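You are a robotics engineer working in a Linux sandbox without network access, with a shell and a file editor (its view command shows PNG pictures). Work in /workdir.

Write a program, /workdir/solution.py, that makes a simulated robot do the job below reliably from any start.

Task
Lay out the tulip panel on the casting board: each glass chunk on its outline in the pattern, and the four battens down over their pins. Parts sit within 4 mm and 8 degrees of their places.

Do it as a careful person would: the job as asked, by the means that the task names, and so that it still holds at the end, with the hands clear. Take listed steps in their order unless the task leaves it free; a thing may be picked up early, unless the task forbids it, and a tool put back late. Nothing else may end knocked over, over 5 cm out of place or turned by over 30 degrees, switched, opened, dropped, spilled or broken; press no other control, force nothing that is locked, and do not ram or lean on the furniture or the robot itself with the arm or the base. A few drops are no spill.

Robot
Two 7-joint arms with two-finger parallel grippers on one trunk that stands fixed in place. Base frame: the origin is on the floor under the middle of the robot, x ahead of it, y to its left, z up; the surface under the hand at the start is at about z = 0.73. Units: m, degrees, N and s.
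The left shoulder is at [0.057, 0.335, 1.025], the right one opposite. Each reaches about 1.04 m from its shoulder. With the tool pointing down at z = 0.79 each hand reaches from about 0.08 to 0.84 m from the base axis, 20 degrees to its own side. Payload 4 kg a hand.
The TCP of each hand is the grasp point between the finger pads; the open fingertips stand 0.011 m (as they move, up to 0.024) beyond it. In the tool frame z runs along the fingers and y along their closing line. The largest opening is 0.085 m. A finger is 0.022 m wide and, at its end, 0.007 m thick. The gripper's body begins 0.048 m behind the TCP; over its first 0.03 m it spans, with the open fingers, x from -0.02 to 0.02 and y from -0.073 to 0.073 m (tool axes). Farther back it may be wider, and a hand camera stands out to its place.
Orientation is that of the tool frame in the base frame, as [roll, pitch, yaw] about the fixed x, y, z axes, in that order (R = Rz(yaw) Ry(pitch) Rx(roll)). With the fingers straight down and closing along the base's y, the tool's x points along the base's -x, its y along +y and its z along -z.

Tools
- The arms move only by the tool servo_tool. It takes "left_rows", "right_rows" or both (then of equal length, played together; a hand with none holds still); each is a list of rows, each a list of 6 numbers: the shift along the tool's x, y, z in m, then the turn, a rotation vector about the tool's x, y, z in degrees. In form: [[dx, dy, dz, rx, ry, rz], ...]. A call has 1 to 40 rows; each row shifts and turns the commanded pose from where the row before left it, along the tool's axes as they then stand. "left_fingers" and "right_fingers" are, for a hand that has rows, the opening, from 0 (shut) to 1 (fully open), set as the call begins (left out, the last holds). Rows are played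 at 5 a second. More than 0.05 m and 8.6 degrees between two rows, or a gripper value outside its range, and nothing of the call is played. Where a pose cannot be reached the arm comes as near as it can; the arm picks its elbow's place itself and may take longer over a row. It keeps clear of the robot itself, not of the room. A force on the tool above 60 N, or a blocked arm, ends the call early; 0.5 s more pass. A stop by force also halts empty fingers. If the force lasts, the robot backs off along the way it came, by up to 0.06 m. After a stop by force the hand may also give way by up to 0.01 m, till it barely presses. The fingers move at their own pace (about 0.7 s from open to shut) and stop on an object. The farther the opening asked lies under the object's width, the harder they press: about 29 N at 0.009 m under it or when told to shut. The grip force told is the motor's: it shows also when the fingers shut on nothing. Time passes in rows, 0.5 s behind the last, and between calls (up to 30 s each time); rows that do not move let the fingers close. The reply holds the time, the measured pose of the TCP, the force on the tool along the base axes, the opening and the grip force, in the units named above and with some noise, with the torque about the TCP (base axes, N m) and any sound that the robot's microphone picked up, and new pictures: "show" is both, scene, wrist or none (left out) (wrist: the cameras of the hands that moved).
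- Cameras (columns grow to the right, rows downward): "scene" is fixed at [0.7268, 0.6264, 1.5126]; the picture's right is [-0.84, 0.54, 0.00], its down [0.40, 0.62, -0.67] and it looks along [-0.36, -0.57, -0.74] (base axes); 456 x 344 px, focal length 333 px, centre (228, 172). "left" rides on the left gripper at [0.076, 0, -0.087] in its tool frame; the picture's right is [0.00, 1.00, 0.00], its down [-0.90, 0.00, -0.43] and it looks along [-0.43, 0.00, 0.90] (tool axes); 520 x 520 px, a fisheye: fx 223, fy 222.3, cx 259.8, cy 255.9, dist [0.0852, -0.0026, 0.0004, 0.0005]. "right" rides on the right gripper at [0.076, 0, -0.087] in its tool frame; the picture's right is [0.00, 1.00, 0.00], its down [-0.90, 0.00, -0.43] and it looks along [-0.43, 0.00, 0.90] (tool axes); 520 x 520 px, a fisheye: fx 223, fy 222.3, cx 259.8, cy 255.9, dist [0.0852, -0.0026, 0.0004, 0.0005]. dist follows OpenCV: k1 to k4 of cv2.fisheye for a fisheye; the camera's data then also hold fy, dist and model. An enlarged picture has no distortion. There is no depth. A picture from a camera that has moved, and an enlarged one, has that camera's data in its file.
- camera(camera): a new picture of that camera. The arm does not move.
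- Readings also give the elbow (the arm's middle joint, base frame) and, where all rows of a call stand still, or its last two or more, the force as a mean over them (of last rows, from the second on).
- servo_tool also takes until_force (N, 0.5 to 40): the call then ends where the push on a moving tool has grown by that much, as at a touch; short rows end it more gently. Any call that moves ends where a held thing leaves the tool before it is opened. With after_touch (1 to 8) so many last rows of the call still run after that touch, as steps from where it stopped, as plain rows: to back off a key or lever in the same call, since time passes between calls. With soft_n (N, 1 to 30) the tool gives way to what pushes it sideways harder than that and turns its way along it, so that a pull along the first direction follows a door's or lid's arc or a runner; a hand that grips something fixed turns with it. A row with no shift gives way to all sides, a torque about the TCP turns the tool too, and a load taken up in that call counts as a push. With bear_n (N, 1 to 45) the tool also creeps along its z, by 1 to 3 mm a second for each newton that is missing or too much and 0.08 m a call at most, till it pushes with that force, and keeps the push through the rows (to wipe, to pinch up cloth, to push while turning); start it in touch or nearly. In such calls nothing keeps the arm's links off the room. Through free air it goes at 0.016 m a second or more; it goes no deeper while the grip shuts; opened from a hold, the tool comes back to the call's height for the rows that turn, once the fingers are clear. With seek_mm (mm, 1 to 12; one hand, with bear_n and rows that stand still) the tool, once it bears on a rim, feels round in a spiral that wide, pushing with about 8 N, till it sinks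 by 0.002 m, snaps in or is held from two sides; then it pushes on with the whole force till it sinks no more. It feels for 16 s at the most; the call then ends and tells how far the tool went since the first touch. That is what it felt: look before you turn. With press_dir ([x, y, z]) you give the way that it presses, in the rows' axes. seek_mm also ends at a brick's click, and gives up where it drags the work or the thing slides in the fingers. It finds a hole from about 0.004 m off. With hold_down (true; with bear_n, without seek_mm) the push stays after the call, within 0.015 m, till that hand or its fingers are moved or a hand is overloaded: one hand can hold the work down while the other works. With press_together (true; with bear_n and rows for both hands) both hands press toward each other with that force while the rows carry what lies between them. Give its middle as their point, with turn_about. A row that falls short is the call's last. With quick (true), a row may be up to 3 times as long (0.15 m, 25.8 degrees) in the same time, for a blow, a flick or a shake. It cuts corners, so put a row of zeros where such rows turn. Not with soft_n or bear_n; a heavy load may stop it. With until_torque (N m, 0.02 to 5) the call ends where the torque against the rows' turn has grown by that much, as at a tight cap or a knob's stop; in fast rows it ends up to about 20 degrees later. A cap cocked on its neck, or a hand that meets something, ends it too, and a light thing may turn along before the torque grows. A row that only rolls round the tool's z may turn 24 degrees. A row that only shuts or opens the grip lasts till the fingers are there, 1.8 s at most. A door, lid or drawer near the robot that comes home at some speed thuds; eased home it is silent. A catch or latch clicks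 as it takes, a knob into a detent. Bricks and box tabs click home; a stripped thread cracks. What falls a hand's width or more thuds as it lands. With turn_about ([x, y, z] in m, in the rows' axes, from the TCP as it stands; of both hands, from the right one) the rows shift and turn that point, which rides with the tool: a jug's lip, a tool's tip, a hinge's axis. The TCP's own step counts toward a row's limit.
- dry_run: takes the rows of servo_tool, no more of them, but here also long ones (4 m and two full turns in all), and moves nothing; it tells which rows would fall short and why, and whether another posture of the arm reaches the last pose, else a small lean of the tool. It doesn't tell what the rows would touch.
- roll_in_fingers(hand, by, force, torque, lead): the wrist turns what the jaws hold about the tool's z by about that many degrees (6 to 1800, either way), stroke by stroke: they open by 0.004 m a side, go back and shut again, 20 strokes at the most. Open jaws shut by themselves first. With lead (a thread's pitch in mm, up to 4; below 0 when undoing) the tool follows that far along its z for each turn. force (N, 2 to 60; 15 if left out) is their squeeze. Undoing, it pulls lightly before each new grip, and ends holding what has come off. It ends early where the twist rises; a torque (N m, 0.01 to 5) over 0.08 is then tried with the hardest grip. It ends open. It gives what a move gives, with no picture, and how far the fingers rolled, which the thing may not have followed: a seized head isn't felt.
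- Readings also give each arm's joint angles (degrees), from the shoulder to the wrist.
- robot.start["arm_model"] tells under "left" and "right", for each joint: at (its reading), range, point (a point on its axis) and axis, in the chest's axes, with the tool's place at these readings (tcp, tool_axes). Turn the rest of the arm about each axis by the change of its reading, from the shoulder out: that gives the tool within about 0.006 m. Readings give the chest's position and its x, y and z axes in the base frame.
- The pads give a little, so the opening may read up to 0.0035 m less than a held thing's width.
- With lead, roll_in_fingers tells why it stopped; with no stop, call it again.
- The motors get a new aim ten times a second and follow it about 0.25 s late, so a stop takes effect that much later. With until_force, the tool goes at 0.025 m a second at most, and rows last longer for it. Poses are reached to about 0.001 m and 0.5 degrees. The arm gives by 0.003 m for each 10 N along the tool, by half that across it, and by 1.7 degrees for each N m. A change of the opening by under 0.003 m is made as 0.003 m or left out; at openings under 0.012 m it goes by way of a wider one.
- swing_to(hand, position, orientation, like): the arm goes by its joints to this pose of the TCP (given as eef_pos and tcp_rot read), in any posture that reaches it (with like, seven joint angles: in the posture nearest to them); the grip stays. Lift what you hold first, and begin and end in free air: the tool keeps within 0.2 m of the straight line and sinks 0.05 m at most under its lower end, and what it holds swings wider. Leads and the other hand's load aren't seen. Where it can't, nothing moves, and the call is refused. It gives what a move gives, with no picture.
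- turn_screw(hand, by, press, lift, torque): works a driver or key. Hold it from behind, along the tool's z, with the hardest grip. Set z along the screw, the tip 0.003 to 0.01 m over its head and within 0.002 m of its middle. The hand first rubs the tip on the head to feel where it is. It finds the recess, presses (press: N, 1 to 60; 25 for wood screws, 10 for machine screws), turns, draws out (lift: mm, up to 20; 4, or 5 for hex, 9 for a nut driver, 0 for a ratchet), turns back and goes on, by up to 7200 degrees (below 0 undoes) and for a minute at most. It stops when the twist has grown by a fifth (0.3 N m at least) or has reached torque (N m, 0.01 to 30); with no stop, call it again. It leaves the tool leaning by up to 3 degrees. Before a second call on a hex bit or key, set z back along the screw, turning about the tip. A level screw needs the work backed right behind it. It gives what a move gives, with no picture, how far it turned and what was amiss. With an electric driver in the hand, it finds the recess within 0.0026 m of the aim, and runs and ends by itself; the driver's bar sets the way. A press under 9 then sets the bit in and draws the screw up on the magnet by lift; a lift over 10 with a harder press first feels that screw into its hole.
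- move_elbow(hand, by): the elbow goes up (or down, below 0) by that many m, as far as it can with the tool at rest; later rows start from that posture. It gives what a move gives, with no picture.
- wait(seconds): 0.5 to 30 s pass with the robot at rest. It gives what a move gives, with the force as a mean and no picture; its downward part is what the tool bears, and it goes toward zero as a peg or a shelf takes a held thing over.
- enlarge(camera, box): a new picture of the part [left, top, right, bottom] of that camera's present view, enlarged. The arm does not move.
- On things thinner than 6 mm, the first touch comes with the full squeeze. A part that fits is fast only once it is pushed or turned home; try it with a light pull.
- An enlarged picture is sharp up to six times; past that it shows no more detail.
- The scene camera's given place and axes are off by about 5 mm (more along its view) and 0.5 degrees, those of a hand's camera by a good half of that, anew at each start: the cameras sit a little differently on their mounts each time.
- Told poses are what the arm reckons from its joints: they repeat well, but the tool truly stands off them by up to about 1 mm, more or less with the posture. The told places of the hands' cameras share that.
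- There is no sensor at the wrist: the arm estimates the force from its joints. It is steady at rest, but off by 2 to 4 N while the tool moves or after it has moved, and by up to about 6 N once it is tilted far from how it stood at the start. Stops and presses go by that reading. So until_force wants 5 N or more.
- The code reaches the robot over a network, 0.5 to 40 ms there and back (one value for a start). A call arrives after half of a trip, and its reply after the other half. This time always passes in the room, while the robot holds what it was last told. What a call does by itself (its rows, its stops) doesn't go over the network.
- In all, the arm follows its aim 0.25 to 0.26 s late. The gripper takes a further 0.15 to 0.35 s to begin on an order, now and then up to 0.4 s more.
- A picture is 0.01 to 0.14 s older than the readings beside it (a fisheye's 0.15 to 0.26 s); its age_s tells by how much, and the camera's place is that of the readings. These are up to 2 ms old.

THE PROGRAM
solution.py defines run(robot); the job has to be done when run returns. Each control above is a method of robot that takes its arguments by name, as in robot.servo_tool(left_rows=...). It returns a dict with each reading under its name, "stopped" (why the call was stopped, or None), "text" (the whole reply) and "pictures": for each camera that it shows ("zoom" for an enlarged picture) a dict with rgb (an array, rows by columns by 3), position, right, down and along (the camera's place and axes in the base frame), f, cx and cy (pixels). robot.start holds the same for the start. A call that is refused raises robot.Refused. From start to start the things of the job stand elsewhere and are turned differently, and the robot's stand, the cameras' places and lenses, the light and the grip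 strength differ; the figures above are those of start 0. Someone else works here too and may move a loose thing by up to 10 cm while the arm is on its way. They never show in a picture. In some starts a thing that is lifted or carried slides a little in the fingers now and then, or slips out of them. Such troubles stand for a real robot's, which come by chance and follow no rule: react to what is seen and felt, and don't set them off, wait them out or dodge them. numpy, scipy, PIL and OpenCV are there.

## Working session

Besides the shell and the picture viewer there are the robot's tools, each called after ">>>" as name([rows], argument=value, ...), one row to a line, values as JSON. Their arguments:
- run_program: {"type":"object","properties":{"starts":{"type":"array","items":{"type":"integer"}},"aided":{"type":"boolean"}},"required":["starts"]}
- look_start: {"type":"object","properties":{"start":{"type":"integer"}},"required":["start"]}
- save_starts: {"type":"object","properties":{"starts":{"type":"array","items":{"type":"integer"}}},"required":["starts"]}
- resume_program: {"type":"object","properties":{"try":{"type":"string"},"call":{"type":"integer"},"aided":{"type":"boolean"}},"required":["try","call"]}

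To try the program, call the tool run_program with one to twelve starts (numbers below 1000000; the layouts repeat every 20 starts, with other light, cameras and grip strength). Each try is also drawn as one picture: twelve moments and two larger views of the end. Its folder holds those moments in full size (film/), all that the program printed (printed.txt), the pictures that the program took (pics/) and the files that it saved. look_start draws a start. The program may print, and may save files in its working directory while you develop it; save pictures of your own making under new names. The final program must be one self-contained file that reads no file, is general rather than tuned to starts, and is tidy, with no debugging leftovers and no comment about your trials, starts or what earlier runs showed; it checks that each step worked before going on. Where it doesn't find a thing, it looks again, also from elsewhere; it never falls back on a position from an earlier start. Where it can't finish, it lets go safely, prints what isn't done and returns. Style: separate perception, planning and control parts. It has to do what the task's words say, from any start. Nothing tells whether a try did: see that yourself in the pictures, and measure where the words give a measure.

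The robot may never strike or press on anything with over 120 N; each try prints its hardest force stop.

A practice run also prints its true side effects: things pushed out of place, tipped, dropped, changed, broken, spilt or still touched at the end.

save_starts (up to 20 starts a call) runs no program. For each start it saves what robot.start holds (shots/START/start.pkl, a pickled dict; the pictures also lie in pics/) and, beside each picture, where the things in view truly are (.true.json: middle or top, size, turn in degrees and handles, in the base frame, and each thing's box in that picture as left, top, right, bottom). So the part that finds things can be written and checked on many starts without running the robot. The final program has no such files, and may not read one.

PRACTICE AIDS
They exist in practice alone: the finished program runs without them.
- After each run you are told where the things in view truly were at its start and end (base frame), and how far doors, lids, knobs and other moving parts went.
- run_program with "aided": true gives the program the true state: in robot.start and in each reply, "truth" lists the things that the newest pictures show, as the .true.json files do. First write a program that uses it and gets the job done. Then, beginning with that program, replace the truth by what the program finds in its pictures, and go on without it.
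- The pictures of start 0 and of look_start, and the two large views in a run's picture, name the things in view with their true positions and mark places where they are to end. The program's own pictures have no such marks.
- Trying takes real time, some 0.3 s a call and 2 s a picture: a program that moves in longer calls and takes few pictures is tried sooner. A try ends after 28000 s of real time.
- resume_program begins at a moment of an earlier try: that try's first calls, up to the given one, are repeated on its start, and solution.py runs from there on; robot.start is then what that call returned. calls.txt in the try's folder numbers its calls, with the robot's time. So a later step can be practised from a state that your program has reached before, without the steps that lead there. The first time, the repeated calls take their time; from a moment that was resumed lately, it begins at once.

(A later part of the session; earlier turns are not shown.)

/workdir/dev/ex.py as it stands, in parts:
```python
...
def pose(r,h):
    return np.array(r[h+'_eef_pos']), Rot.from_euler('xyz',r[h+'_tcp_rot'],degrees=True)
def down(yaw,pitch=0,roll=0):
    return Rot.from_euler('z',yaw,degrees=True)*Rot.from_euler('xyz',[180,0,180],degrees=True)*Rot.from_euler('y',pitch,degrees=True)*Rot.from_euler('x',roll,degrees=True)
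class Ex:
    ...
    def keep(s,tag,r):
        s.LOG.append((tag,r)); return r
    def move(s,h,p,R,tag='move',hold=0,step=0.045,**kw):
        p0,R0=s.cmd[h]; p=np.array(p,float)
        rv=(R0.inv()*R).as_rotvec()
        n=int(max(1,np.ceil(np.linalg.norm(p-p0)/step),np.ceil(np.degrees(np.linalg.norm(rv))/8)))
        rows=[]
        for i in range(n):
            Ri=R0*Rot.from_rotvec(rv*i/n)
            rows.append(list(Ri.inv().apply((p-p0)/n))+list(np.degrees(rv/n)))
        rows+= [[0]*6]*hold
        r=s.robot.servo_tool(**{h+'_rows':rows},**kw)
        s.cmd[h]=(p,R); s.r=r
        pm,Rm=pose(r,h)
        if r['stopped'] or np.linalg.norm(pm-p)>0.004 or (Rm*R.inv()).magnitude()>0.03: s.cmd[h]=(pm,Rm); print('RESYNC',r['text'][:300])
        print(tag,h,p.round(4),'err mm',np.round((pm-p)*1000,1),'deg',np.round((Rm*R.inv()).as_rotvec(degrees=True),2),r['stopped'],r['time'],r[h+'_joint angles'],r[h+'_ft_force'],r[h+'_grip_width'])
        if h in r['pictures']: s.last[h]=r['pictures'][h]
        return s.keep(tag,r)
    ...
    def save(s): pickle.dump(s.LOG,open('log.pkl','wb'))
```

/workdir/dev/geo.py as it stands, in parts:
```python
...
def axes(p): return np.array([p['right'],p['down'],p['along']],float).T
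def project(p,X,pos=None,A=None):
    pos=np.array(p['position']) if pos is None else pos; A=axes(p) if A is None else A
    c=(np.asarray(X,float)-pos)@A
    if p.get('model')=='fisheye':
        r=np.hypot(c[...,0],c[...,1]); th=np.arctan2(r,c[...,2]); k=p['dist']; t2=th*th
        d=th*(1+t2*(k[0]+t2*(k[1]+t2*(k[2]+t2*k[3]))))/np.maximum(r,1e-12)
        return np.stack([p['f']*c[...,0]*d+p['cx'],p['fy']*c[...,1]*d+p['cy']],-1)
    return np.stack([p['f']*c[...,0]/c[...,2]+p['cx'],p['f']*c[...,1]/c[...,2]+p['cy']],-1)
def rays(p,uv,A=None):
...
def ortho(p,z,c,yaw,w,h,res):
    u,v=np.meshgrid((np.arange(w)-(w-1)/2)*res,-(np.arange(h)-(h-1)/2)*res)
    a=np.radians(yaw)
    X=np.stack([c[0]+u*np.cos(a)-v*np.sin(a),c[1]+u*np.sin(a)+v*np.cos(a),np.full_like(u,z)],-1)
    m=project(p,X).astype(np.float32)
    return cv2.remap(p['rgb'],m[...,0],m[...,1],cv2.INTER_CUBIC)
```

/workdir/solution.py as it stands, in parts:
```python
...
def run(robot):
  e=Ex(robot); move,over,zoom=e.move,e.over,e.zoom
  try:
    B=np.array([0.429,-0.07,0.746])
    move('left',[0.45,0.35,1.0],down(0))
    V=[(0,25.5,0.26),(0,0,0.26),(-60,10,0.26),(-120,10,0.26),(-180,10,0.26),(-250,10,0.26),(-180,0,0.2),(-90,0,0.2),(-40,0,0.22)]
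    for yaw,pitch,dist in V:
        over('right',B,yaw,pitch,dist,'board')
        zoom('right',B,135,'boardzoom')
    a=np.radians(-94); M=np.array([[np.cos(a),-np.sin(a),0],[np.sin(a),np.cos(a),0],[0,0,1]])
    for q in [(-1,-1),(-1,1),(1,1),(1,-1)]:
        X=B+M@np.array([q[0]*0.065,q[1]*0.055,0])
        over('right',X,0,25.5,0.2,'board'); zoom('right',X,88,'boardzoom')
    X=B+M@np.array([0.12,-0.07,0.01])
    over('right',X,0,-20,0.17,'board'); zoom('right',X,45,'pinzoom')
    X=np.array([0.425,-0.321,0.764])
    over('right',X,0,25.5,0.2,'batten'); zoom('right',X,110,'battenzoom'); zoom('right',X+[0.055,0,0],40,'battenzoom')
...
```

View /workdir/view/a.png

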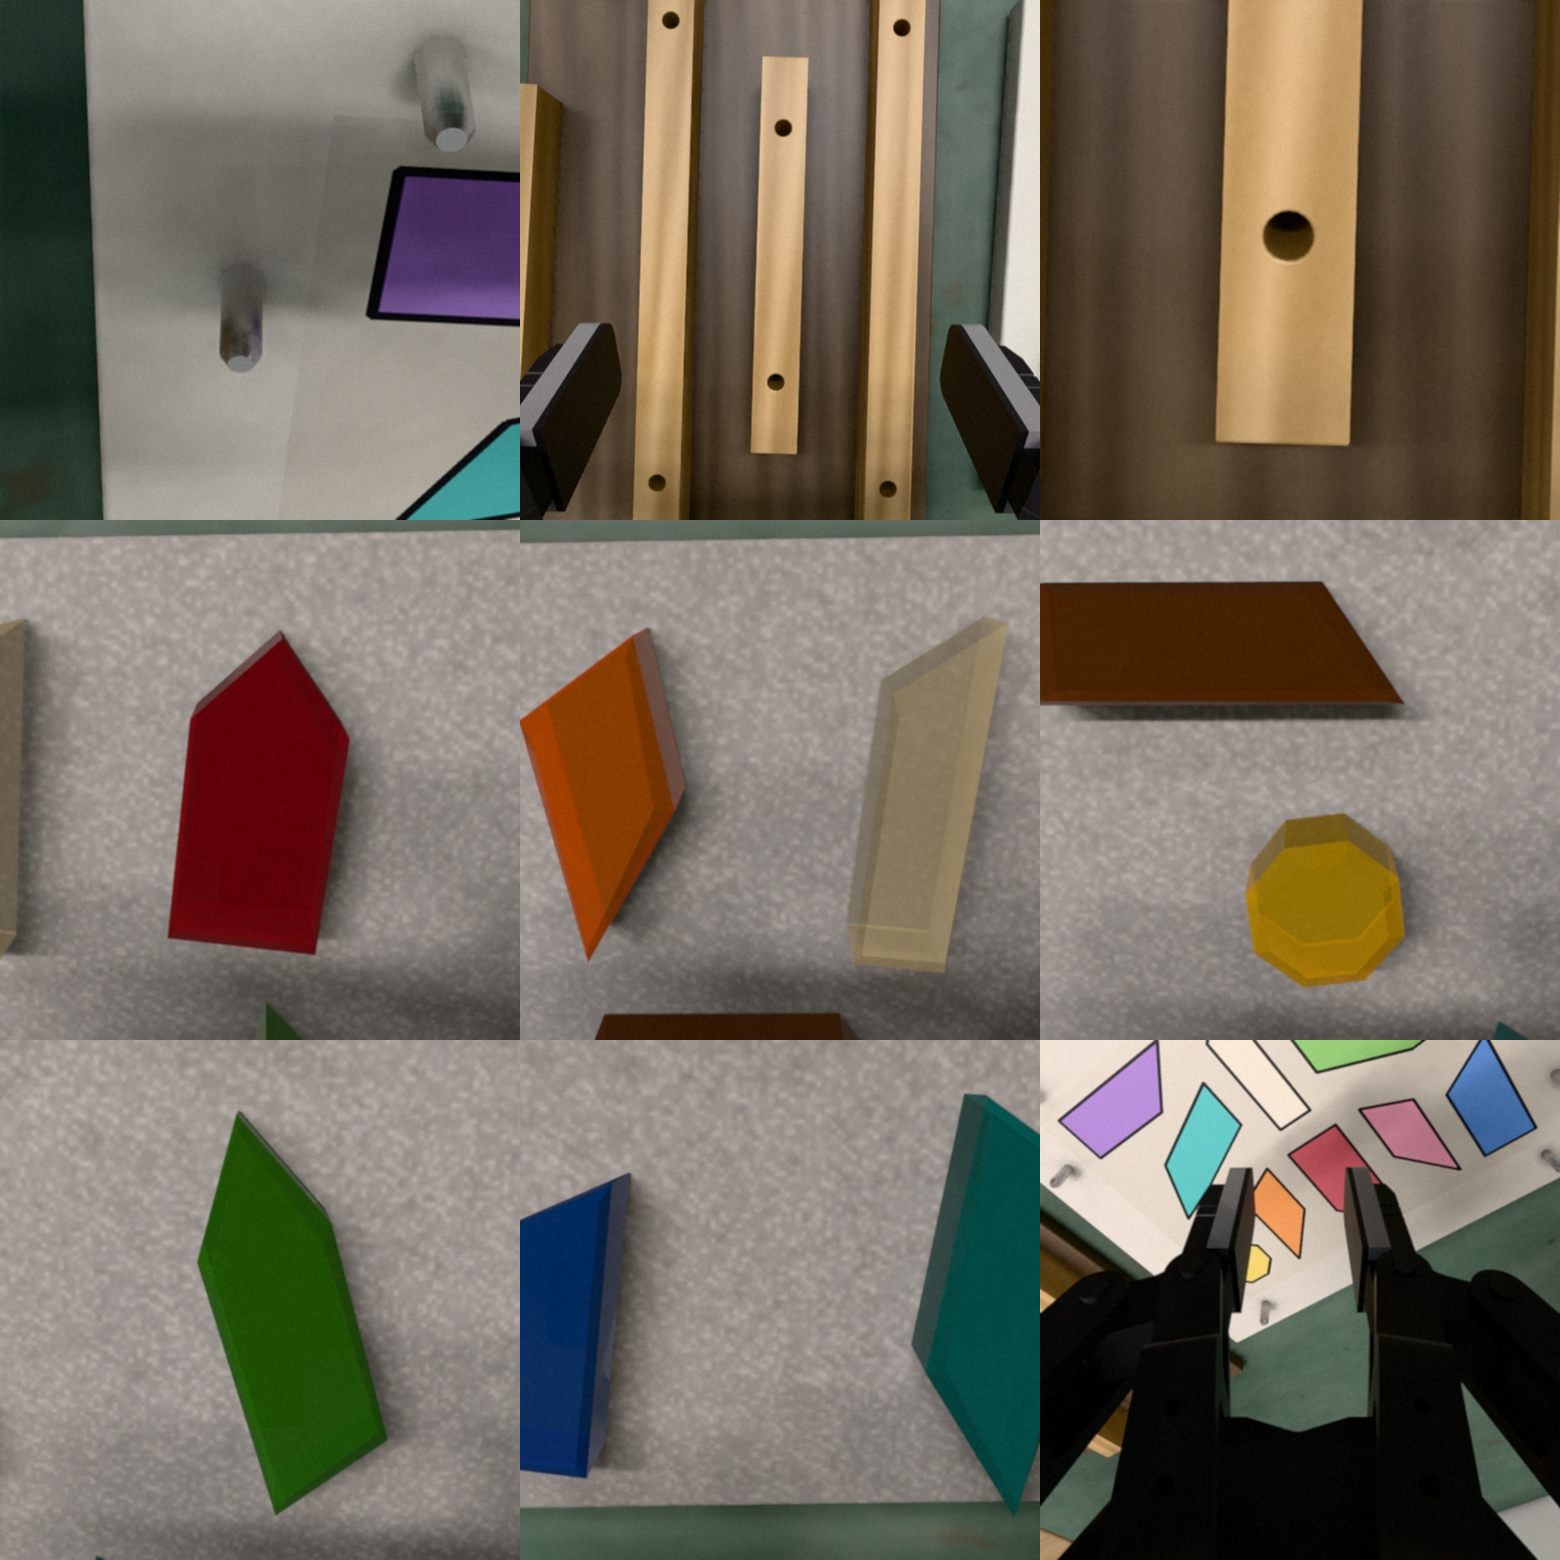

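```bash
cd /workdir && cat > dev/o1.py <<'E'
import pickle,sys
sys.path.insert(0,'dev')
from geo import *
L=pickle.load(open('/workdir/runs/005_start0/log.pkl','rb'))
Z=[r['pictures']['zoom'] for t,r in L if t=='boardzoom']
im=ortho(Z[0],0.746,[0.429,-0.07],-94,1240,1040,0.00025)
for x in range(-140,141,20):
    u=int(619.5+x*4); cv2.line(im,(u,0),(u,1040),(0,120,255),1); cv2.putText(im,str(x),(u+2,12),0,0.45,(255,255,0),1)
for y in range(-120,121,20):
    v=int(519.5-y*4); cv2.line(im,(0,v),(1240,v),(0,120,255),1); cv2.putText(im,str(y),(2,v-2),0,0.45,(255,255,0),1)
cv2.imwrite('view/a.png',im[...,::-1])
E
python3 dev/o1.py
```

```text
(no output)
```

View /workdir/view/a.png

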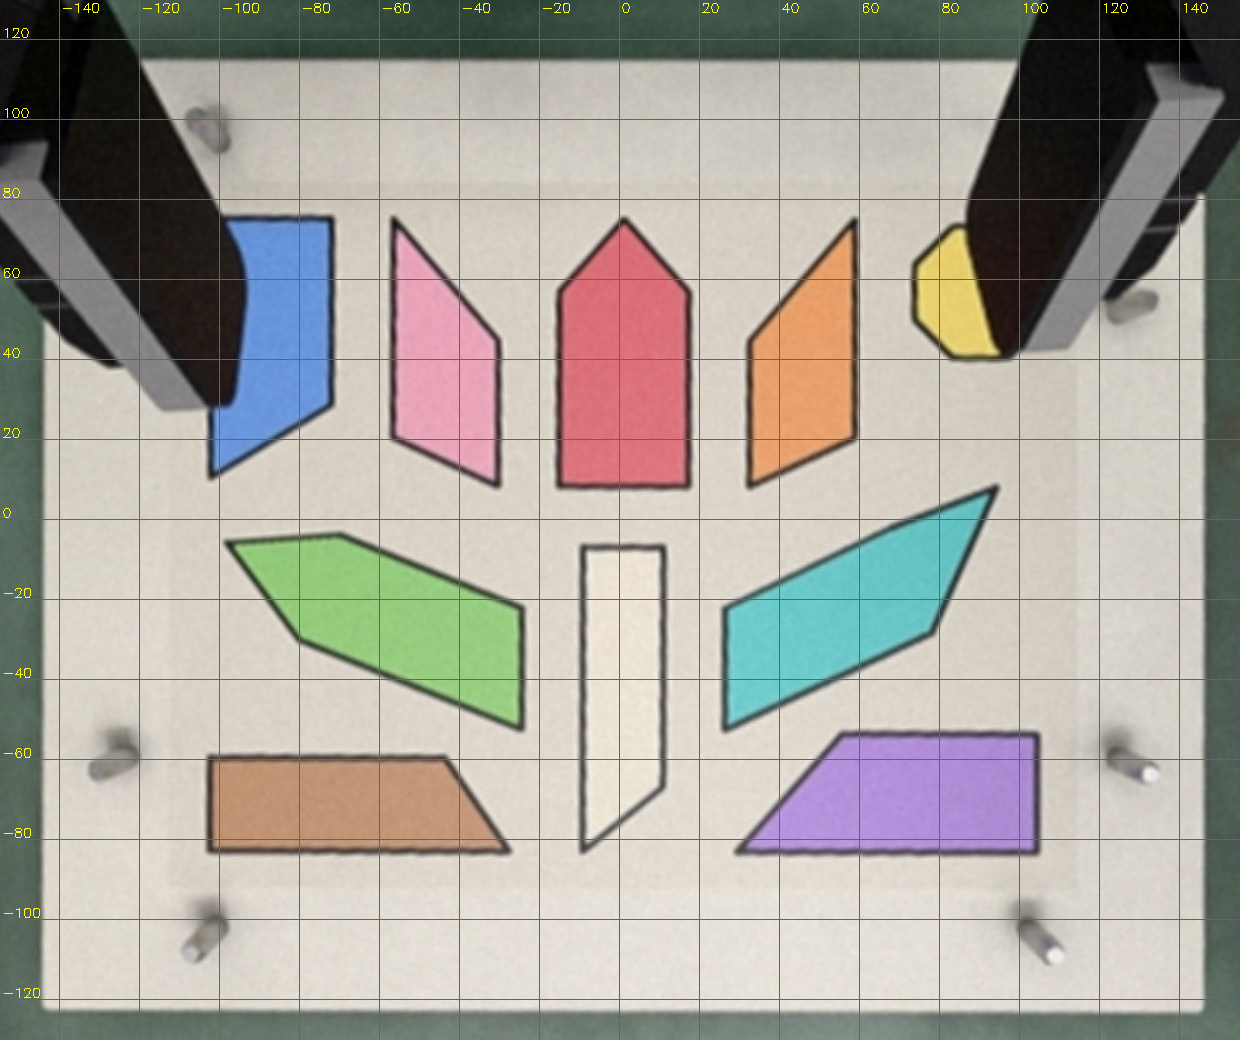

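```bash
cd /workdir && cat > dev/ba.py <<'E'
import pickle,sys
sys.path.insert(0,'dev')
from geo import *
from scipy.optimize import least_squares
from scipy.ndimage import map_coordinates
np.set_printoptions(precision=2,suppress=True,linewidth=150)
P={'red':[(-16,12),(16,12),(16,60),(0,78),(-16,60)],
'pink':[(-31,12),(-31,48),(-57,78),(-57,24)],
'orange':[(31,12),(57,24),(57,78),(31,48)],
'blue':[(-102,14),(-72,32),(-72,78),(-102,78)],
'yellow':[(88.5+17.3*np.cos(a),60+17.3*np.sin(a)) for a in np.radians(22.5+45*np.arange(8))],
'green':[(-25,-48),(-25,-18),(-70,0),(-98,-2),(-80,-26)],
'teal':[(25,-48),(77,-24),(92,12),(66,2),(25,-18)],
'cream':[(-10,-78),(10,-63),(10,-3),(-10,-3)],
'brown':[(-102,-78),(-28,-78),(-44,-55),(-102,-55)],
'purple':[(28,-78),(102,-78),(102,-49),(54,-49)]}
V=np.vstack([np.array(v,float) for v in P.values()])/1000
E=[];k=0
for v in P.values():
    E+=[(k+i,k+(i+1)%len(v)) for i in range(len(v))]; k+=len(v)
E=np.array(E)
S=[(e,t) for e,(a,b) in enumerate(E) for t in np.linspace(0.2,0.8,max(3,int(np.linalg.norm(V[a]-V[b])/0.004)))]
se=np.array([s[0] for s in S]); st=np.array([s[1] for s in S])
L=pickle.load(open('/workdir/runs/005_start0/log.pkl','rb'))
views=[]
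for i,(t,r) in enumerate(L):
    if t=='boardzoom':
        h='left' if 'left' in L[i-1][1]['pictures'] else 'right'
        views.append((h,r['pictures']['zoom'],L[i-1][1]))
Rb=Rot.from_euler('z',-94,degrees=True); tb=np.array([0.429,-0.07,0.746])
def orth(A):
    u,s,vt=np.linalg.svd(A); return u@vt
poses=[(Rb.inv().apply(p['position']-tb),Rb.inv().as_matrix()@orth(axes(p))) for h,p,r in views]
def pts(V):
    a,b=V[E[se,0]],V[E[se,1]]; d=b-a; n=np.stack([d[:,1],-d[:,0]],1)/np.linalg.norm(d,axis=1)[:,None]
    return a+d*st[:,None],n
def meas(p,pose,V,rng):
    x,n=pts(V); s=np.arange(-rng-0.002,rng+0.002,0.0001)
    X=x[:,None]+n[:,None]*s[None,:,None]; X=np.concatenate([X,np.zeros(X.shape[:2]+(1,))],-1)
    uv=project(p,X,*pose); g=p['rgb'].max(2).astype(float)
    pr=map_coordinates(g,[uv[...,1],uv[...,0]],order=1,cval=0)
    w=16
    resp=np.minimum(pr[:,:-2*w],pr[:,2*w:])-pr[:,w:-w]
    j=resp.argmax(1)+w; ok=resp.max(1)>35
    out=np.zeros(len(x))
    for i in np.where(ok)[0]:
        seg=pr[i,j[i]-w:j[i]+w+1]; m=seg[w-4:w+5].min()
        lo=(seg[0]+m)/2; hi=(seg[-1]+m)/2
        a=np.where(seg[:w]>lo)[0]; b=np.where(seg[w:]>hi)[0]
        if len(a)==0 or len(b)==0: ok[i]=False; continue
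        a=a[-1]; b=b[0]+w
        ua=a+(seg[a]-lo)/(seg[a]-seg[a+1]+1e-9); ub=b-(seg[b]-hi)/(seg[b]-seg[b-1]+1e-9)
        out[i]=s[j[i]-w]+(ua+ub)/2*0.0001
    X=x+n*out[:,None]
    return ok,rays(p,project(p,np.c_[X,np.zeros(len(X))],*pose),np.eye(3))
def res(pose,V,ok,d):
    x,n=pts(V); D=d[ok]@pose[1].T; X=pose[0]-D*(pose[0][2]/D[:,2])[:,None]
    return ((X[:,:2]-x[ok])*n[ok]).sum(1)*1000
def upd(pose,q): return pose[0]+q[:3],Rot.from_rotvec(q[3:]).as_matrix()@pose[1]
for it,rng in enumerate([0.006,0.003,0.0015,0.001,0.001]):
    M=[meas(v[1],po,V,rng) for v,po in zip(views,poses)]
    for i in range(len(views)):
        q=least_squares(lambda q:res(upd(poses[i],q),V,*M[i]),np.zeros(6),loss='cauchy',f_scale=rng*300,x_scale=1e-3).x
        poses[i]=upd(poses[i],q)
    if it>=2:
        V0=V.copy()
        f=lambda v:np.concatenate([res(po,V0+v.reshape(-1,2),*m) for po,m in zip(poses,M)])
        V=V0+least_squares(f,np.zeros(V.size),loss='cauchy',f_scale=0.2,x_scale=1e-3).x.reshape(-1,2)
    print([ (int(m[0].sum()),round(float(np.median(abs(res(po,V,*m)))),3)) for po,m in zip(poses,M)])
k=0
for n,v in P.items(): print(n,(V[k:k+len(v)]*1000).round(2).tolist()); k+=len(v)
pickle.dump((views,poses),open('dev/ba.pkl','wb'))
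for h in ('right','left'):
    I=[i for i,v in enumerate(views) if v[0]==h]
    def f(q):
        out=[]
        B=Rot.from_rotvec([q[10],q[11],0])*Rot.from_euler('z',q[9])*Rb
        for i in I:
            p=views[i][1]; A=orth(axes(p)); pos=p['position']+A@q[:3]; A=A@Rot.from_rotvec(q[3:6]).as_matrix()
            out.append(np.r_[(B.apply(poses[i][0])+tb+q[6:9]-pos)*1000,Rot.from_matrix(B.as_matrix()@poses[i][1]@A.T).as_rotvec()*200])
        return np.concatenate(out)
    s=least_squares(f,np.zeros(12),x_scale=1e-3); q=s.x
    print(h,'cam t',q[:3]*1000,'rot',np.degrees(q[3:6]),'board',q[6:9]*1000,np.degrees(q[9:]))
    print(np.sqrt(np.diag(np.linalg.inv(s.jac.T@s.jac)))*1000*np.std(s.fun))
    print(s.fun.reshape(-1,6))
E
python3 dev/ba.py
```

```text
[(386, 0.074), (406, 0.079), (406, 0.053), (403, 0.066), (401, 0.084), (404, 0.081), (386, 0.067), (395, 0.047), (413, 0.056), (162, 0.023), (166, 0.034), (158, 0.088), (154, 0.078), (394, 0.083), (410, 0.087), (409, 0.068), (413, 0.079), (412, 0.083), (413, 0.078), (413, 0.074), (386, 0.054), (413, 0.058)]
[(388, 0.072), (406, 0.075), (406, 0.048), (403, 0.065), (401, 0.078), (404, 0.073), (386, 0.063), (395, 0.046), (413, 0.049), (164, 0.023), (161, 0.029), (151, 0.085), (158, 0.078), (392, 0.084), (410, 0.086), (408, 0.063), (413, 0.075), (413, 0.078), (413, 0.075), (413, 0.068), (396, 0.052), (413, 0.05)]
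[(388, 0.031), (406, 0.037), (406, 0.022), (403, 0.018), (401, 0.029), (404, 0.024), (386, 0.025), (395, 0.024), (413, 0.022), (164, 0.037), (161, 0.022), (151, 0.033), (158, 0.037), (392, 0.036), (410, 0.041), (408, 0.023), (413, 0.026), (413, 0.026), (413, 0.028), (413, 0.024), (396, 0.021), (413, 0.022)]
[(388, 0.028), (406, 0.035), (406, 0.017), (403, 0.019), (401, 0.027), (404, 0.024), (386, 0.024), (395, 0.023), (413, 0.024), (164, 0.023), (161, 0.021), (151, 0.026), (158, 0.022), (392, 0.036), (410, 0.035), (408, 0.024), (413, 0.026), (413, 0.027), (413, 0.028), (413, 0.028), (396, 0.021), (413, 0.023)]
[(388, 0.029), (406, 0.033), (406, 0.016), (403, 0.019), (401, 0.027), (404, 0.023), (386, 0.025), (395, 0.024), (413, 0.024), (164, 0.023), (161, 0.022), (151, 0.025), (158, 0.023), (392, 0.035), (410, 0.035), (408, 0.024), (413, 0.027), (413, 0.026), (413, 0.029), (413, 0.029), (396, 0.02), (413, 0.022)]
red [[-15.92, 12.01], [16.02, 12.01], [15.99, 60.1], [0.03, 78.07], [-15.93, 60.13]]
pink [[-30.95, 11.92], [-30.94, 47.97], [-57.02, 78.23], [-57.0, 23.96]]
orange [[31.05, 11.93], [57.12, 23.97], [57.11, 78.26], [31.03, 47.98]]
blue [[-101.95, 13.99], [-72.13, 31.97], [-72.13, 78.11], [-101.96, 78.09]]
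yellow [[104.36, 66.89], [94.85, 76.38], [81.27, 76.39], [71.73, 66.89], [71.71, 53.31], [81.25, 43.78], [94.84, 43.79], [104.41, 53.34]]
green [[-25.0, -48.0], [-25.0, -18.06], [-69.98, -0.06], [-97.9, -2.06], [-79.98, -25.98]]
teal [[25.1, -48.0], [76.07, -24.04], [92.04, 11.88], [66.09, 1.89], [25.1, -18.07]]
cream [[-9.98, -78.11], [9.91, -62.06], [9.91, -3.0], [-9.99, -3.01]]
brown [[-101.91, -77.96], [-28.08, -77.99], [-44.01, -55.09], [-101.91, -55.07]]
purple [[28.17, -78.05], [102.1, -78.07], [102.09, -48.96], [54.14, -48.95]]
right cam t [0.23 2.41 0.83] rot [-0.19  0.06 -0.3 ] board [-0.04  0.16  2.85] [ 0.22  0.05 -0.04]
[0.13 0.18 0.59 0.53 0.63 1.47 0.16 0.16 0.6  1.44 0.52 0.51]
[[ 0.37  0.42  0.36 -0.13 -0.11  0.05]
 [-0.15 -0.41 -0.06  0.27 -0.21  0.06]
 [ 0.37  0.09 -0.34 -0.87  0.95  0.47]
 [ 0.    0.02  0.3   0.09 -0.09 -0.33]
 [-0.44  0.26 -0.14 -0.23 -0.01  0.42]
 [-0.5  -0.47  0.18 -0.12  0.03 -0.2 ]
 [-0.12  0.52  0.27  0.09 -0.09 -0.32]
 [ 0.49  0.62 -0.03  0.15 -0.26  0.06]
 [ 0.48 -0.14 -0.08  0.27  0.08 -0.61]
 [-0.2   0.21 -0.33 -0.23 -0.07  0.27]
 [ 0.13 -0.17 -0.32  0.5   0.7   0.16]
 [-0.56  0.2  -0.23 -0.01 -0.14 -0.02]
 [ 0.14 -1.16  0.43  0.49 -0.63 -0.07]]
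left cam t [ 0.64 -3.38  2.56] rot [-0.24 -0.24  0.21] board [-0.98 -0.45  1.46] [ 0.1   0.   -0.17]
[0.17 0.19 0.53 0.58 0.76 1.78 0.17 0.18 0.54 1.84 0.57 0.55]
[[ 0.04 -0.27 -0.06 -0.11  0.23 -0.15]
 [-0.15  0.27  0.01  0.07 -0.48  0.28]
 [ 0.32  0.2   0.16 -0.24  0.28 -0.16]
 [ 0.49  0.22  0.32 -0.46  0.11  0.04]
 [-0.08  0.05 -0.05  0.24  0.07 -0.06]
 [-0.26 -0.18 -0.14  0.07  0.03 -0.04]
 [-0.01 -0.    0.18  0.02 -0.19  0.02]
 [-0.41 -0.09 -0.22  0.3  -0.21 -0.06]
 [ 0.07 -0.2  -0.19  0.17  0.06  0.23]]
```

```bash
cd /workdir && cat > dev/pins.py <<'E'
import pickle,sys
sys.path.insert(0,'dev')
from geo import *
views,poses=pickle.load(open('dev/ba.pkl','rb'))
pins=[(sx*0.1,sy*0.098) for sx in(-1,1) for sy in(-1,1)]+[(sx*0.122,sy*0.055) for sx in(-1,1) for sy in(-1,1)]
tiles=[]
a=np.linspace(0,2*np.pi,13)
for x,y in pins:
    row=[]
    for i in (9,10,11,12,6,7,8,20,21):
        p=views[i][1]; c=project(p,[x,y,0.008],*poses[i])
        if c.min()<25 or c.max()>495 or p['rgb'][int(c[1]),int(c[0])].max()<40: continue
        k=5; M=np.array([[k,0,100-k*c[0]],[0,k,100-k*c[1]]]); im=cv2.warpAffine(p['rgb'],M,(200,200),flags=cv2.INTER_CUBIC)
        for r,z in((0.003,0),(0.002,0.016)):
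            for q in (project(p,np.c_[x+r*np.cos(a),y+r*np.sin(a),z+0*a],*poses[i])-c)*k+100: cv2.circle(im,(int(q[0]),int(q[1])),1,(255,0,0),-1)
        row.append(im)
    row=(row+[np.zeros((200,200,3),np.uint8)]*4)[:4]; tiles.append(np.vstack(row))
cv2.imwrite('view/a.png',np.hstack(tiles)[...,::-1])
E
python3 dev/pins.py
```

```text
(no output)
```

View /workdir/view/a.png

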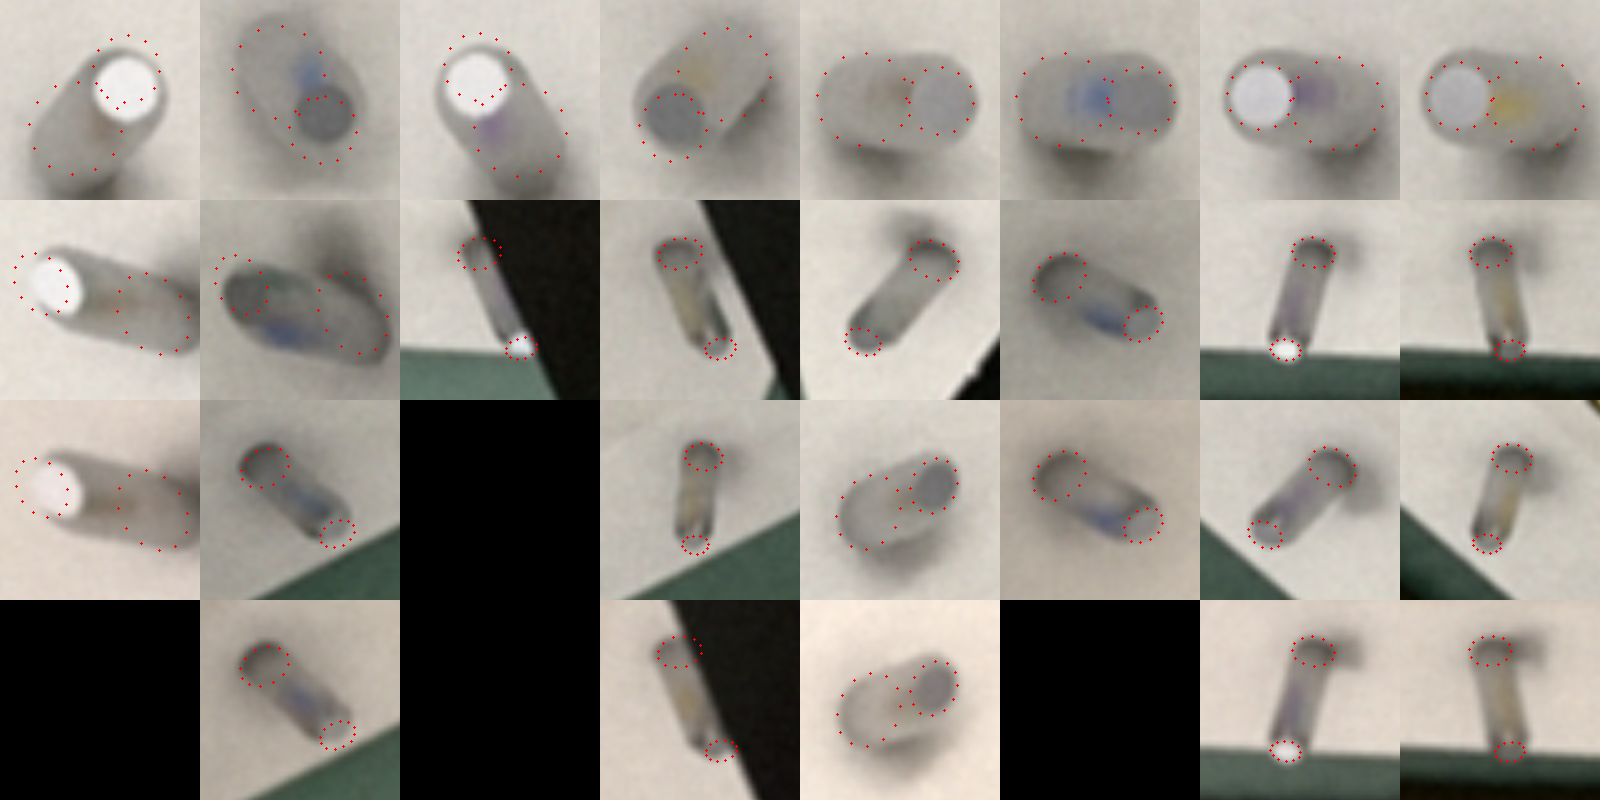

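```bash
cd /workdir && sed -i 's/sy\*0.098/sy*0.097/' dev/pins.py && python3 dev/pins.py && cat > dev/kin.py <<'E'
import pickle,sys
sys.path.insert(0,'dev')
from geo import *
np.set_printoptions(precision=1,suppress=True,linewidth=170)
class Chain:
    def __init__(s,m,chest):
        s.at=np.radians(m['at']); s.range=np.radians(m['range']); s.point=np.array(m['point'])+chest
        a=np.array(m['axis']); s.axis=a/np.linalg.norm(a,axis=1)[:,None]
        s.tcp=np.array(m['tcp'])+chest; s.R=Rot.from_matrix(np.array(m['tool_axes']).T).as_matrix()
    def fk(s,q):
        R=np.eye(3); t=np.zeros(3); A=[];P=[]
        for i in range(7):
            A.append(R@s.axis[i]); P.append(R@s.point[i]+t)
            Q=Rot.from_rotvec(s.axis[i]*(q[i]-s.at[i])).as_matrix()
            t=t+R@(s.point[i]-Q@s.point[i]); R=R@Q
        p=R@s.tcp+t; A=np.array(A);P=np.array(P)
        return p,R@s.R,np.vstack([np.cross(A,p-P).T,A.T]),P
if __name__=='__main__':
    L=pickle.load(open('/workdir/runs/005_start0/log.pkl','rb'))
    st=L[0][1]
    for h in ('right','left'):
        c=Chain(st['arm_model'][h],np.array(st['chest position']))
        prev=st
        for t,r in L:
            if h+'_eef_pos' not in r: continue
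            if np.abs(np.array(r[h+'_joint angles'])-prev[h+'_joint angles']).max()<3: continue
            q=np.radians(prev[h+'_joint angles']); p0,R0,_,_=c.fk(q)
            p1=np.array(r[h+'_eef_pos']); R1=Rot.from_euler('xyz',r[h+'_tcp_rot'],degrees=True)
            pf,Rf,J,P=c.fk(np.radians(r[h+'_joint angles']))
            rv=(R1*Rot.from_matrix(R0).inv()).as_rotvec()
            for k in list(np.linspace(0,1,21))+[1,1]:
                p,R,J,_=c.fk(q)
                e=np.r_[p0+(p1-p0)*k-p,(Rot.from_rotvec(rv*k)*Rot.from_matrix(R0)*Rot.from_matrix(R).inv()).as_rotvec()]
                q=q+np.linalg.pinv(J)@e
            print(h,'fk err',(pf-p1)*1000,'real',np.array(r[h+'_joint angles']),'pred-real',np.degrees(q)-r[h+'_joint angles'])
            prev=r
E
python3 dev/kin.py
```

```text
right fk err [ 0.2 -0.5 -0.2] real [ 11.3  51.7 -31.6  67.2   9.4  87.6 141. ] pred-real [ 0.2 -0.1  0.4 -0.  -0.3  0.   0.2]
right fk err [-0.  -0.5 -0.4] real [ 16.2  29.3 -30.6 103.4  17.9  52.4 125.2] pred-real [ 0.2 -0.1  0.3  0.  -0.2 -0.1  0.2]
right fk err [0.  0.1 0.2] real [ 16.4  30.1 -18.9  98.7  -1.1  51.9  87.8] pred-real [-0.3  0.1 -0.5 -0.   0.4  0.  -0.3]
right fk err [ 0.3 -0.   0.3] real [ 31.3  24.6  -1.4 106.2  -6.5  40.6  32.2] pred-real [ 0.7  0.   0.9 -0.  -0.5  0.1  0.4]
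right fk err [ 0.2  0.3 -0.1] real [ 55.1  25.7  23.  106.3  -6.1  41.6 -30.5] pred-real [-0.5 -0.1 -0.7  0.   0.6 -0.  -0.6]
right fk err [ 0.1 -0.3 -0.3] real [ 68.8  35.3  44.5  97.3 -16.5  58.7 -90.9] pred-real [-0.2 -0.1 -0.5 -0.   0.4 -0.  -0.3]
right fk err [-0.3 -0.1  0.1] real [ 45.   34.7  16.  101.3 -12.8  45.8 -22.6] pred-real [ 0.6  0.1  0.9  0.  -0.7  0.   0.6]
right fk err [ 0.3 -0.8  0.2] real [ 30.8  34.6  -7.9 101.1   6.7  44.7  47.8] pred-real [-0.4  0.1 -0.6 -0.1  0.4  0.1 -0.4]
right fk err [-0.3 -0.1 -0.6] real [ 22.   33.8 -22.9 101.7  17.2  47.9  87. ] pred-real [ 0.4 -0.1  0.6 -0.1 -0.5  0.1  0.5]
right fk err [ 0.2 -0.5 -0.1] real [ 15.4  57.3 -39.1  72.7  14.6  77.6 129.5] pred-real [ 0.2 -0.1  0.4 -0.1 -0.3 -0.   0.2]
right fk err [-0.4  0.2  0. ] real [ 17.3  67.8 -36.6  44.1  17.5  95.  138.7] pred-real [ 0.1 -0.   0.2 -0.1 -0.1  0.   0.1]
right fk err [-0.2 -0.5 -0.4] real [  1.9  59.9 -37.2  64.8  19.2  86.4 145. ] pred-real [ 0.  -0.   0.  -0.1 -0.1  0.   0. ]
right fk err [-0.2  0.1 -0. ] real [  0.3  50.  -38.9  90.   15.8  71.1 138.1] pred-real [-0.5  0.4 -1.1 -0.1  0.8  0.3 -0.7]
right fk err [-0.4  0.2 -0.2] real [ -4.   39.  -64.7 144.9  91.5  49.9  45.1] pred-real [ 25.6 -31.2  44.3   2.   20.6 -50.3 -19.3]
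right fk err [-0.2 -0.2 -0.5] real [-32.5  66.4 -73.   85.1  46.1  94.7 135.2] pred-real [ 1.  -3.1  5.1 -0.  -3.5 -3.   3.2]
right fk err [ 0.4  0.6 -0.1] real [-21.1  46.6 -63.9 108.2  49.8  58.8  84.9] pred-real [-1.6  2.9 -4.4  0.   3.5  3.3 -3.1]
right fk err [-0.2  0.4  0.1] real [-18.8  49.3 -60.2 109.7  53.4  55.3  82.3] pred-real [-0.1  0.1 -0.2 -0.   0.2  0.2 -0.2]
right fk err [-0.2 -0.  -0.3] real [-53.5  42.1 -88.8  97.9  42.4  83.2 139.1] pred-real [-0.   0.  -0.1 -0.1 -0.   0.   0. ]
left fk err [-0.  -0.1 -0. ] real [-47.   25.7 -63.3  97.7  24.3  71.7 158.3] pred-real [-0.2  0.1 -0.3  0.   0.1  0.  -0.1]
left fk err [ 0.5 -0.5 -0.2] real [-25.8  37.4 -49.8 125.3  35.6  44.8 130.9] pred-real [ 0.1 -0.1  0.1  0.  -0.1  0.1  0.1]
left fk err [-0.5 -0.2 -0.3] real [ -9.4  39.7 -49.2 120.2  33.4  45.9 118.8] pred-real [-0.  -0.1  0.2 -0.  -0.2 -0.1  0.3]
left fk err [ 0.1 -0.2 -0.2] real [-11.7  47.3 -47.8 102.5  34.3  57.1 129. ] pred-real [ 0.  -0.1  0.1  0.  -0.2 -0.1  0.2]
left fk err [-0.2  0.3 -0.2] real [-24.5  45.2 -48.4 107.4  36.   55.9 138. ] pred-real [ 0.  -0.  -0.  -0.  -0.   0.   0.1]
left fk err [ 0.3 -0.1  0.3] real [ -9.9  55.7 -46.1  80.7  35.1  69.2 139. ] pred-real [ 0.   0.   0.  -0.  -0.   0.1  0.1]
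left fk err [-0.1  0.2 -0.2] real [-46.7  25.2 -62.2  97.8  23.4  71.4 159. ] pred-real [-0.1  0.1 -0.3 -0.   0.1  0.  -0. ]
left fk err [0.3 0.1 0.1] real [ 23.5  65.5 -47.7  42.7  22.1  98.9 125.7] pred-real [-0.2  0.1 -0.5  0.2  0.4 -0.1 -0.3]
left fk err [ 0.6  0.1 -0.4] real [ 25.6  44.5 -44.4  82.9  32.3  65.9 105.3] pred-real [-0.2  0.  -0.4  0.1  0.2  0.  -0.1]
left fk err [-0.1 -0.4 -0.3] real [ 25.   56.3 -55.1  66.1  41.3  87.6 165.2] pred-real [-0.1  0.1 -0.3  0.   0.3  0.2 -0.1]
left fk err [-0.7 -0.4 -0.4] real [  22.6   80.6 -105.4   69.3   85.6  117.4  175.4] pred-real [  2.2 -24.   46.    0.1 -36.7 -29.5  13.6]
left fk err [ 0.2  0.2 -0.2] real [ 13.3  80.9 -97.2  82.   81.7  98.7 173.5] pred-real [  1.7   6.6 -10.1   0.1   7.9   9.   -1. ]
left fk err [ 0.1  0.1 -0.5] real [ 13.   76.8 -94.9  84.   77.4  96.3 121.8] pred-real [ 0.   0.1 -0.2 -0.   0.1  0.2  0. ]
```

View /workdir/view/a.png

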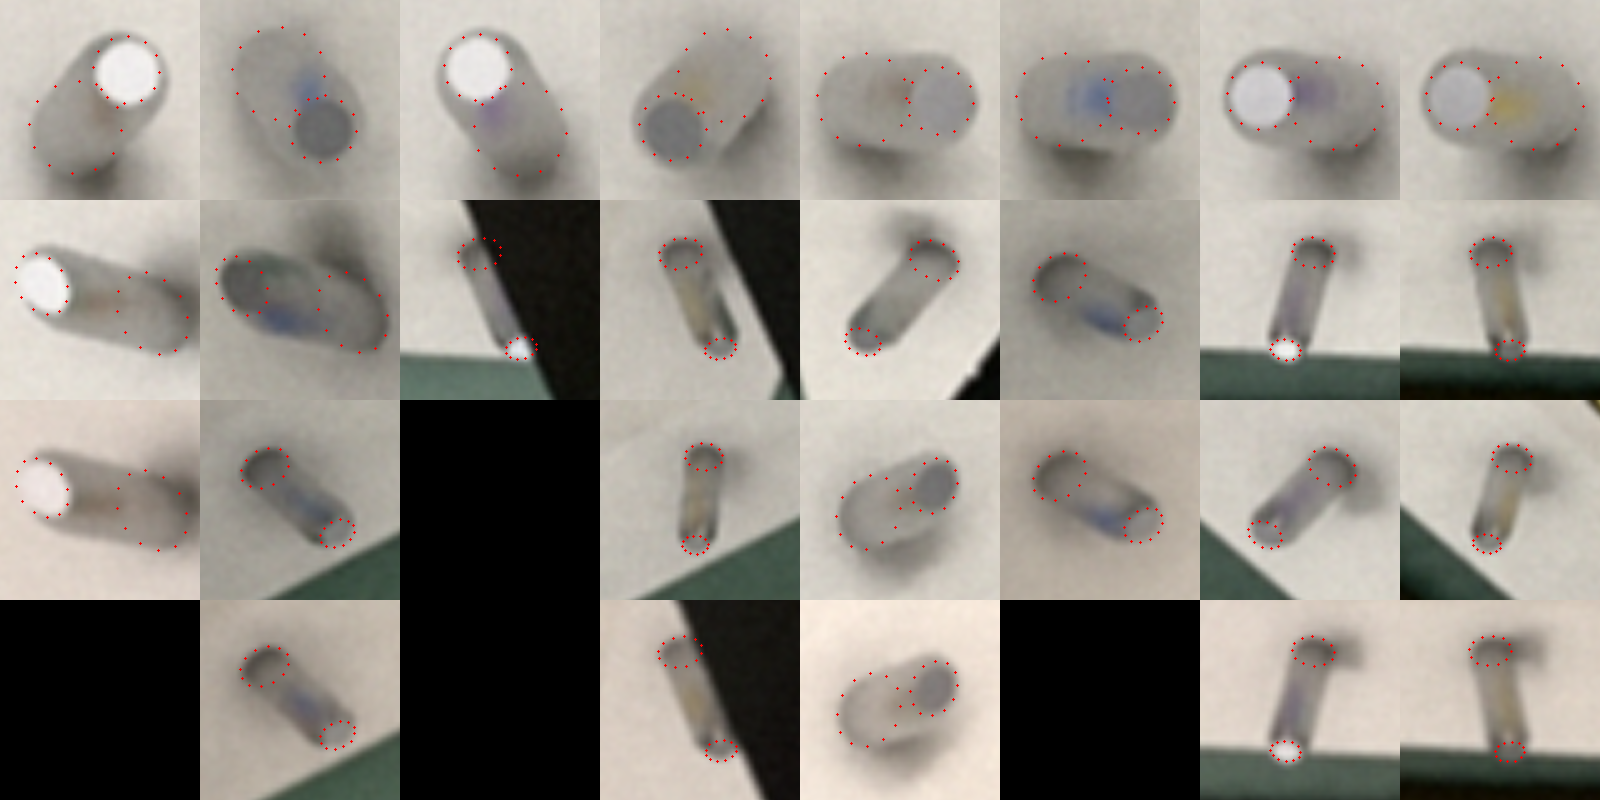

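```bash
cd /workdir && cat > solution.py <<'E'
import sys
sys.path.insert(0,'/workdir/dev')
from ex import *
def run(robot):
  e=Ex(robot); move,over,zoom=e.move,e.over,e.zoom
  def swing(h,p,R,like=None):
    kw={} if like is None else {'like':like}
    t=e.r['time']
    try: r=robot.swing_to(hand=h,position=list(p),orientation=list(R.as_euler('xyz',degrees=True)),**kw)
    except robot.Refused as x: print('refused',x); return
    e.r=r; e.cmd[h]=(np.array(p),R); pm,Rm=pose(r,h)
    print('swing',h,((pm-p)*1000).round(1),(Rm*R.inv()).as_rotvec(degrees=True).round(2),r[h+'_joint angles'],r['time']-t,r['stopped'],r['text'][:100].replace('\n',' '))
  try:
    T=np.array([0.5,-0.12,0.93])
    move('right',T,down(0),right_fingers=0.35)
    R=down(-90,-64.5); cam=T+[0,0.24,0.03]
    swing('left',cam-R.apply([0.076,0,-0.087]),R)
    move('left',*e.cmd['left'],hold=2,show='both',tag='grip')
    e.keep('gz',robot.enlarge(camera='left',box=[140,120,380,360]))
    move('right',T,down(-90),hold=2)
    move('left',*e.cmd['left'],hold=1,show='wrist',tag='grip')
    e.keep('gz',robot.enlarge(camera='left',box=[140,120,380,360]))
    e.keep('gz',robot.enlarge(camera='left',box=[210,165,310,265]))
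    move('right',T-[0,0,0.1],down(-90),hold=2)
    move('left',*e.cmd['left'],hold=1,show='wrist',tag='grip')
    e.keep('gz',robot.enlarge(camera='left',box=[120,80,400,360]))
    move('right',T-[0,0,0.1],down(0),hold=2)
    move('left',*e.cmd['left'],hold=1,show='wrist',tag='grip')
    e.keep('gz',robot.enlarge(camera='left',box=[120,80,400,360]))
    move('right',[0.5,-0.2,1.0],down(0))
    swing('left',np.array([0.5,0.2,1.0]),down(0),[-30,30,-60,90,30,77,140])
    # hand-over geometry: object axis along x
    C=np.array([0.5,0,0.9])
    def tool(roll,pitch,flip):
        return Rot.from_euler('x',roll,degrees=True)*Rot.from_euler('y',pitch,degrees=True)*down(flip)
    RL=tool(-45,-40,0); RR=tool(45,0,180)
    pL=C+[-0.015,0,0]-RL.apply([0,0,0.018]); pR=C+[0.012,0,0]-RR.apply([0,0,0.018])
    swing('left',pL-RL.apply([0,0,0.0]),RL)
    move('left',pL,RL,left_fingers=0.26,hold=3)
    swing('right',pR-RR.apply([0,0,0.1]),RR)
    move('right',*e.cmd['right'],right_fingers=0.45,hold=3,show='both',tag='grip')
    print(robot.dry_run(right_rows=[[0,0,0.1,0,0,0]])['text'])
    move('right',pR,RR,step=0.01,until_force=8,show='both',tag='grip')
    move('right',pR-[0.008,0,0],RR,step=0.002,until_force=8,show='both',tag='grip')
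    move('right',pR-RR.apply([0,0,0.1]),RR)
  finally: e.save()
E
```

```text
(no output)
```

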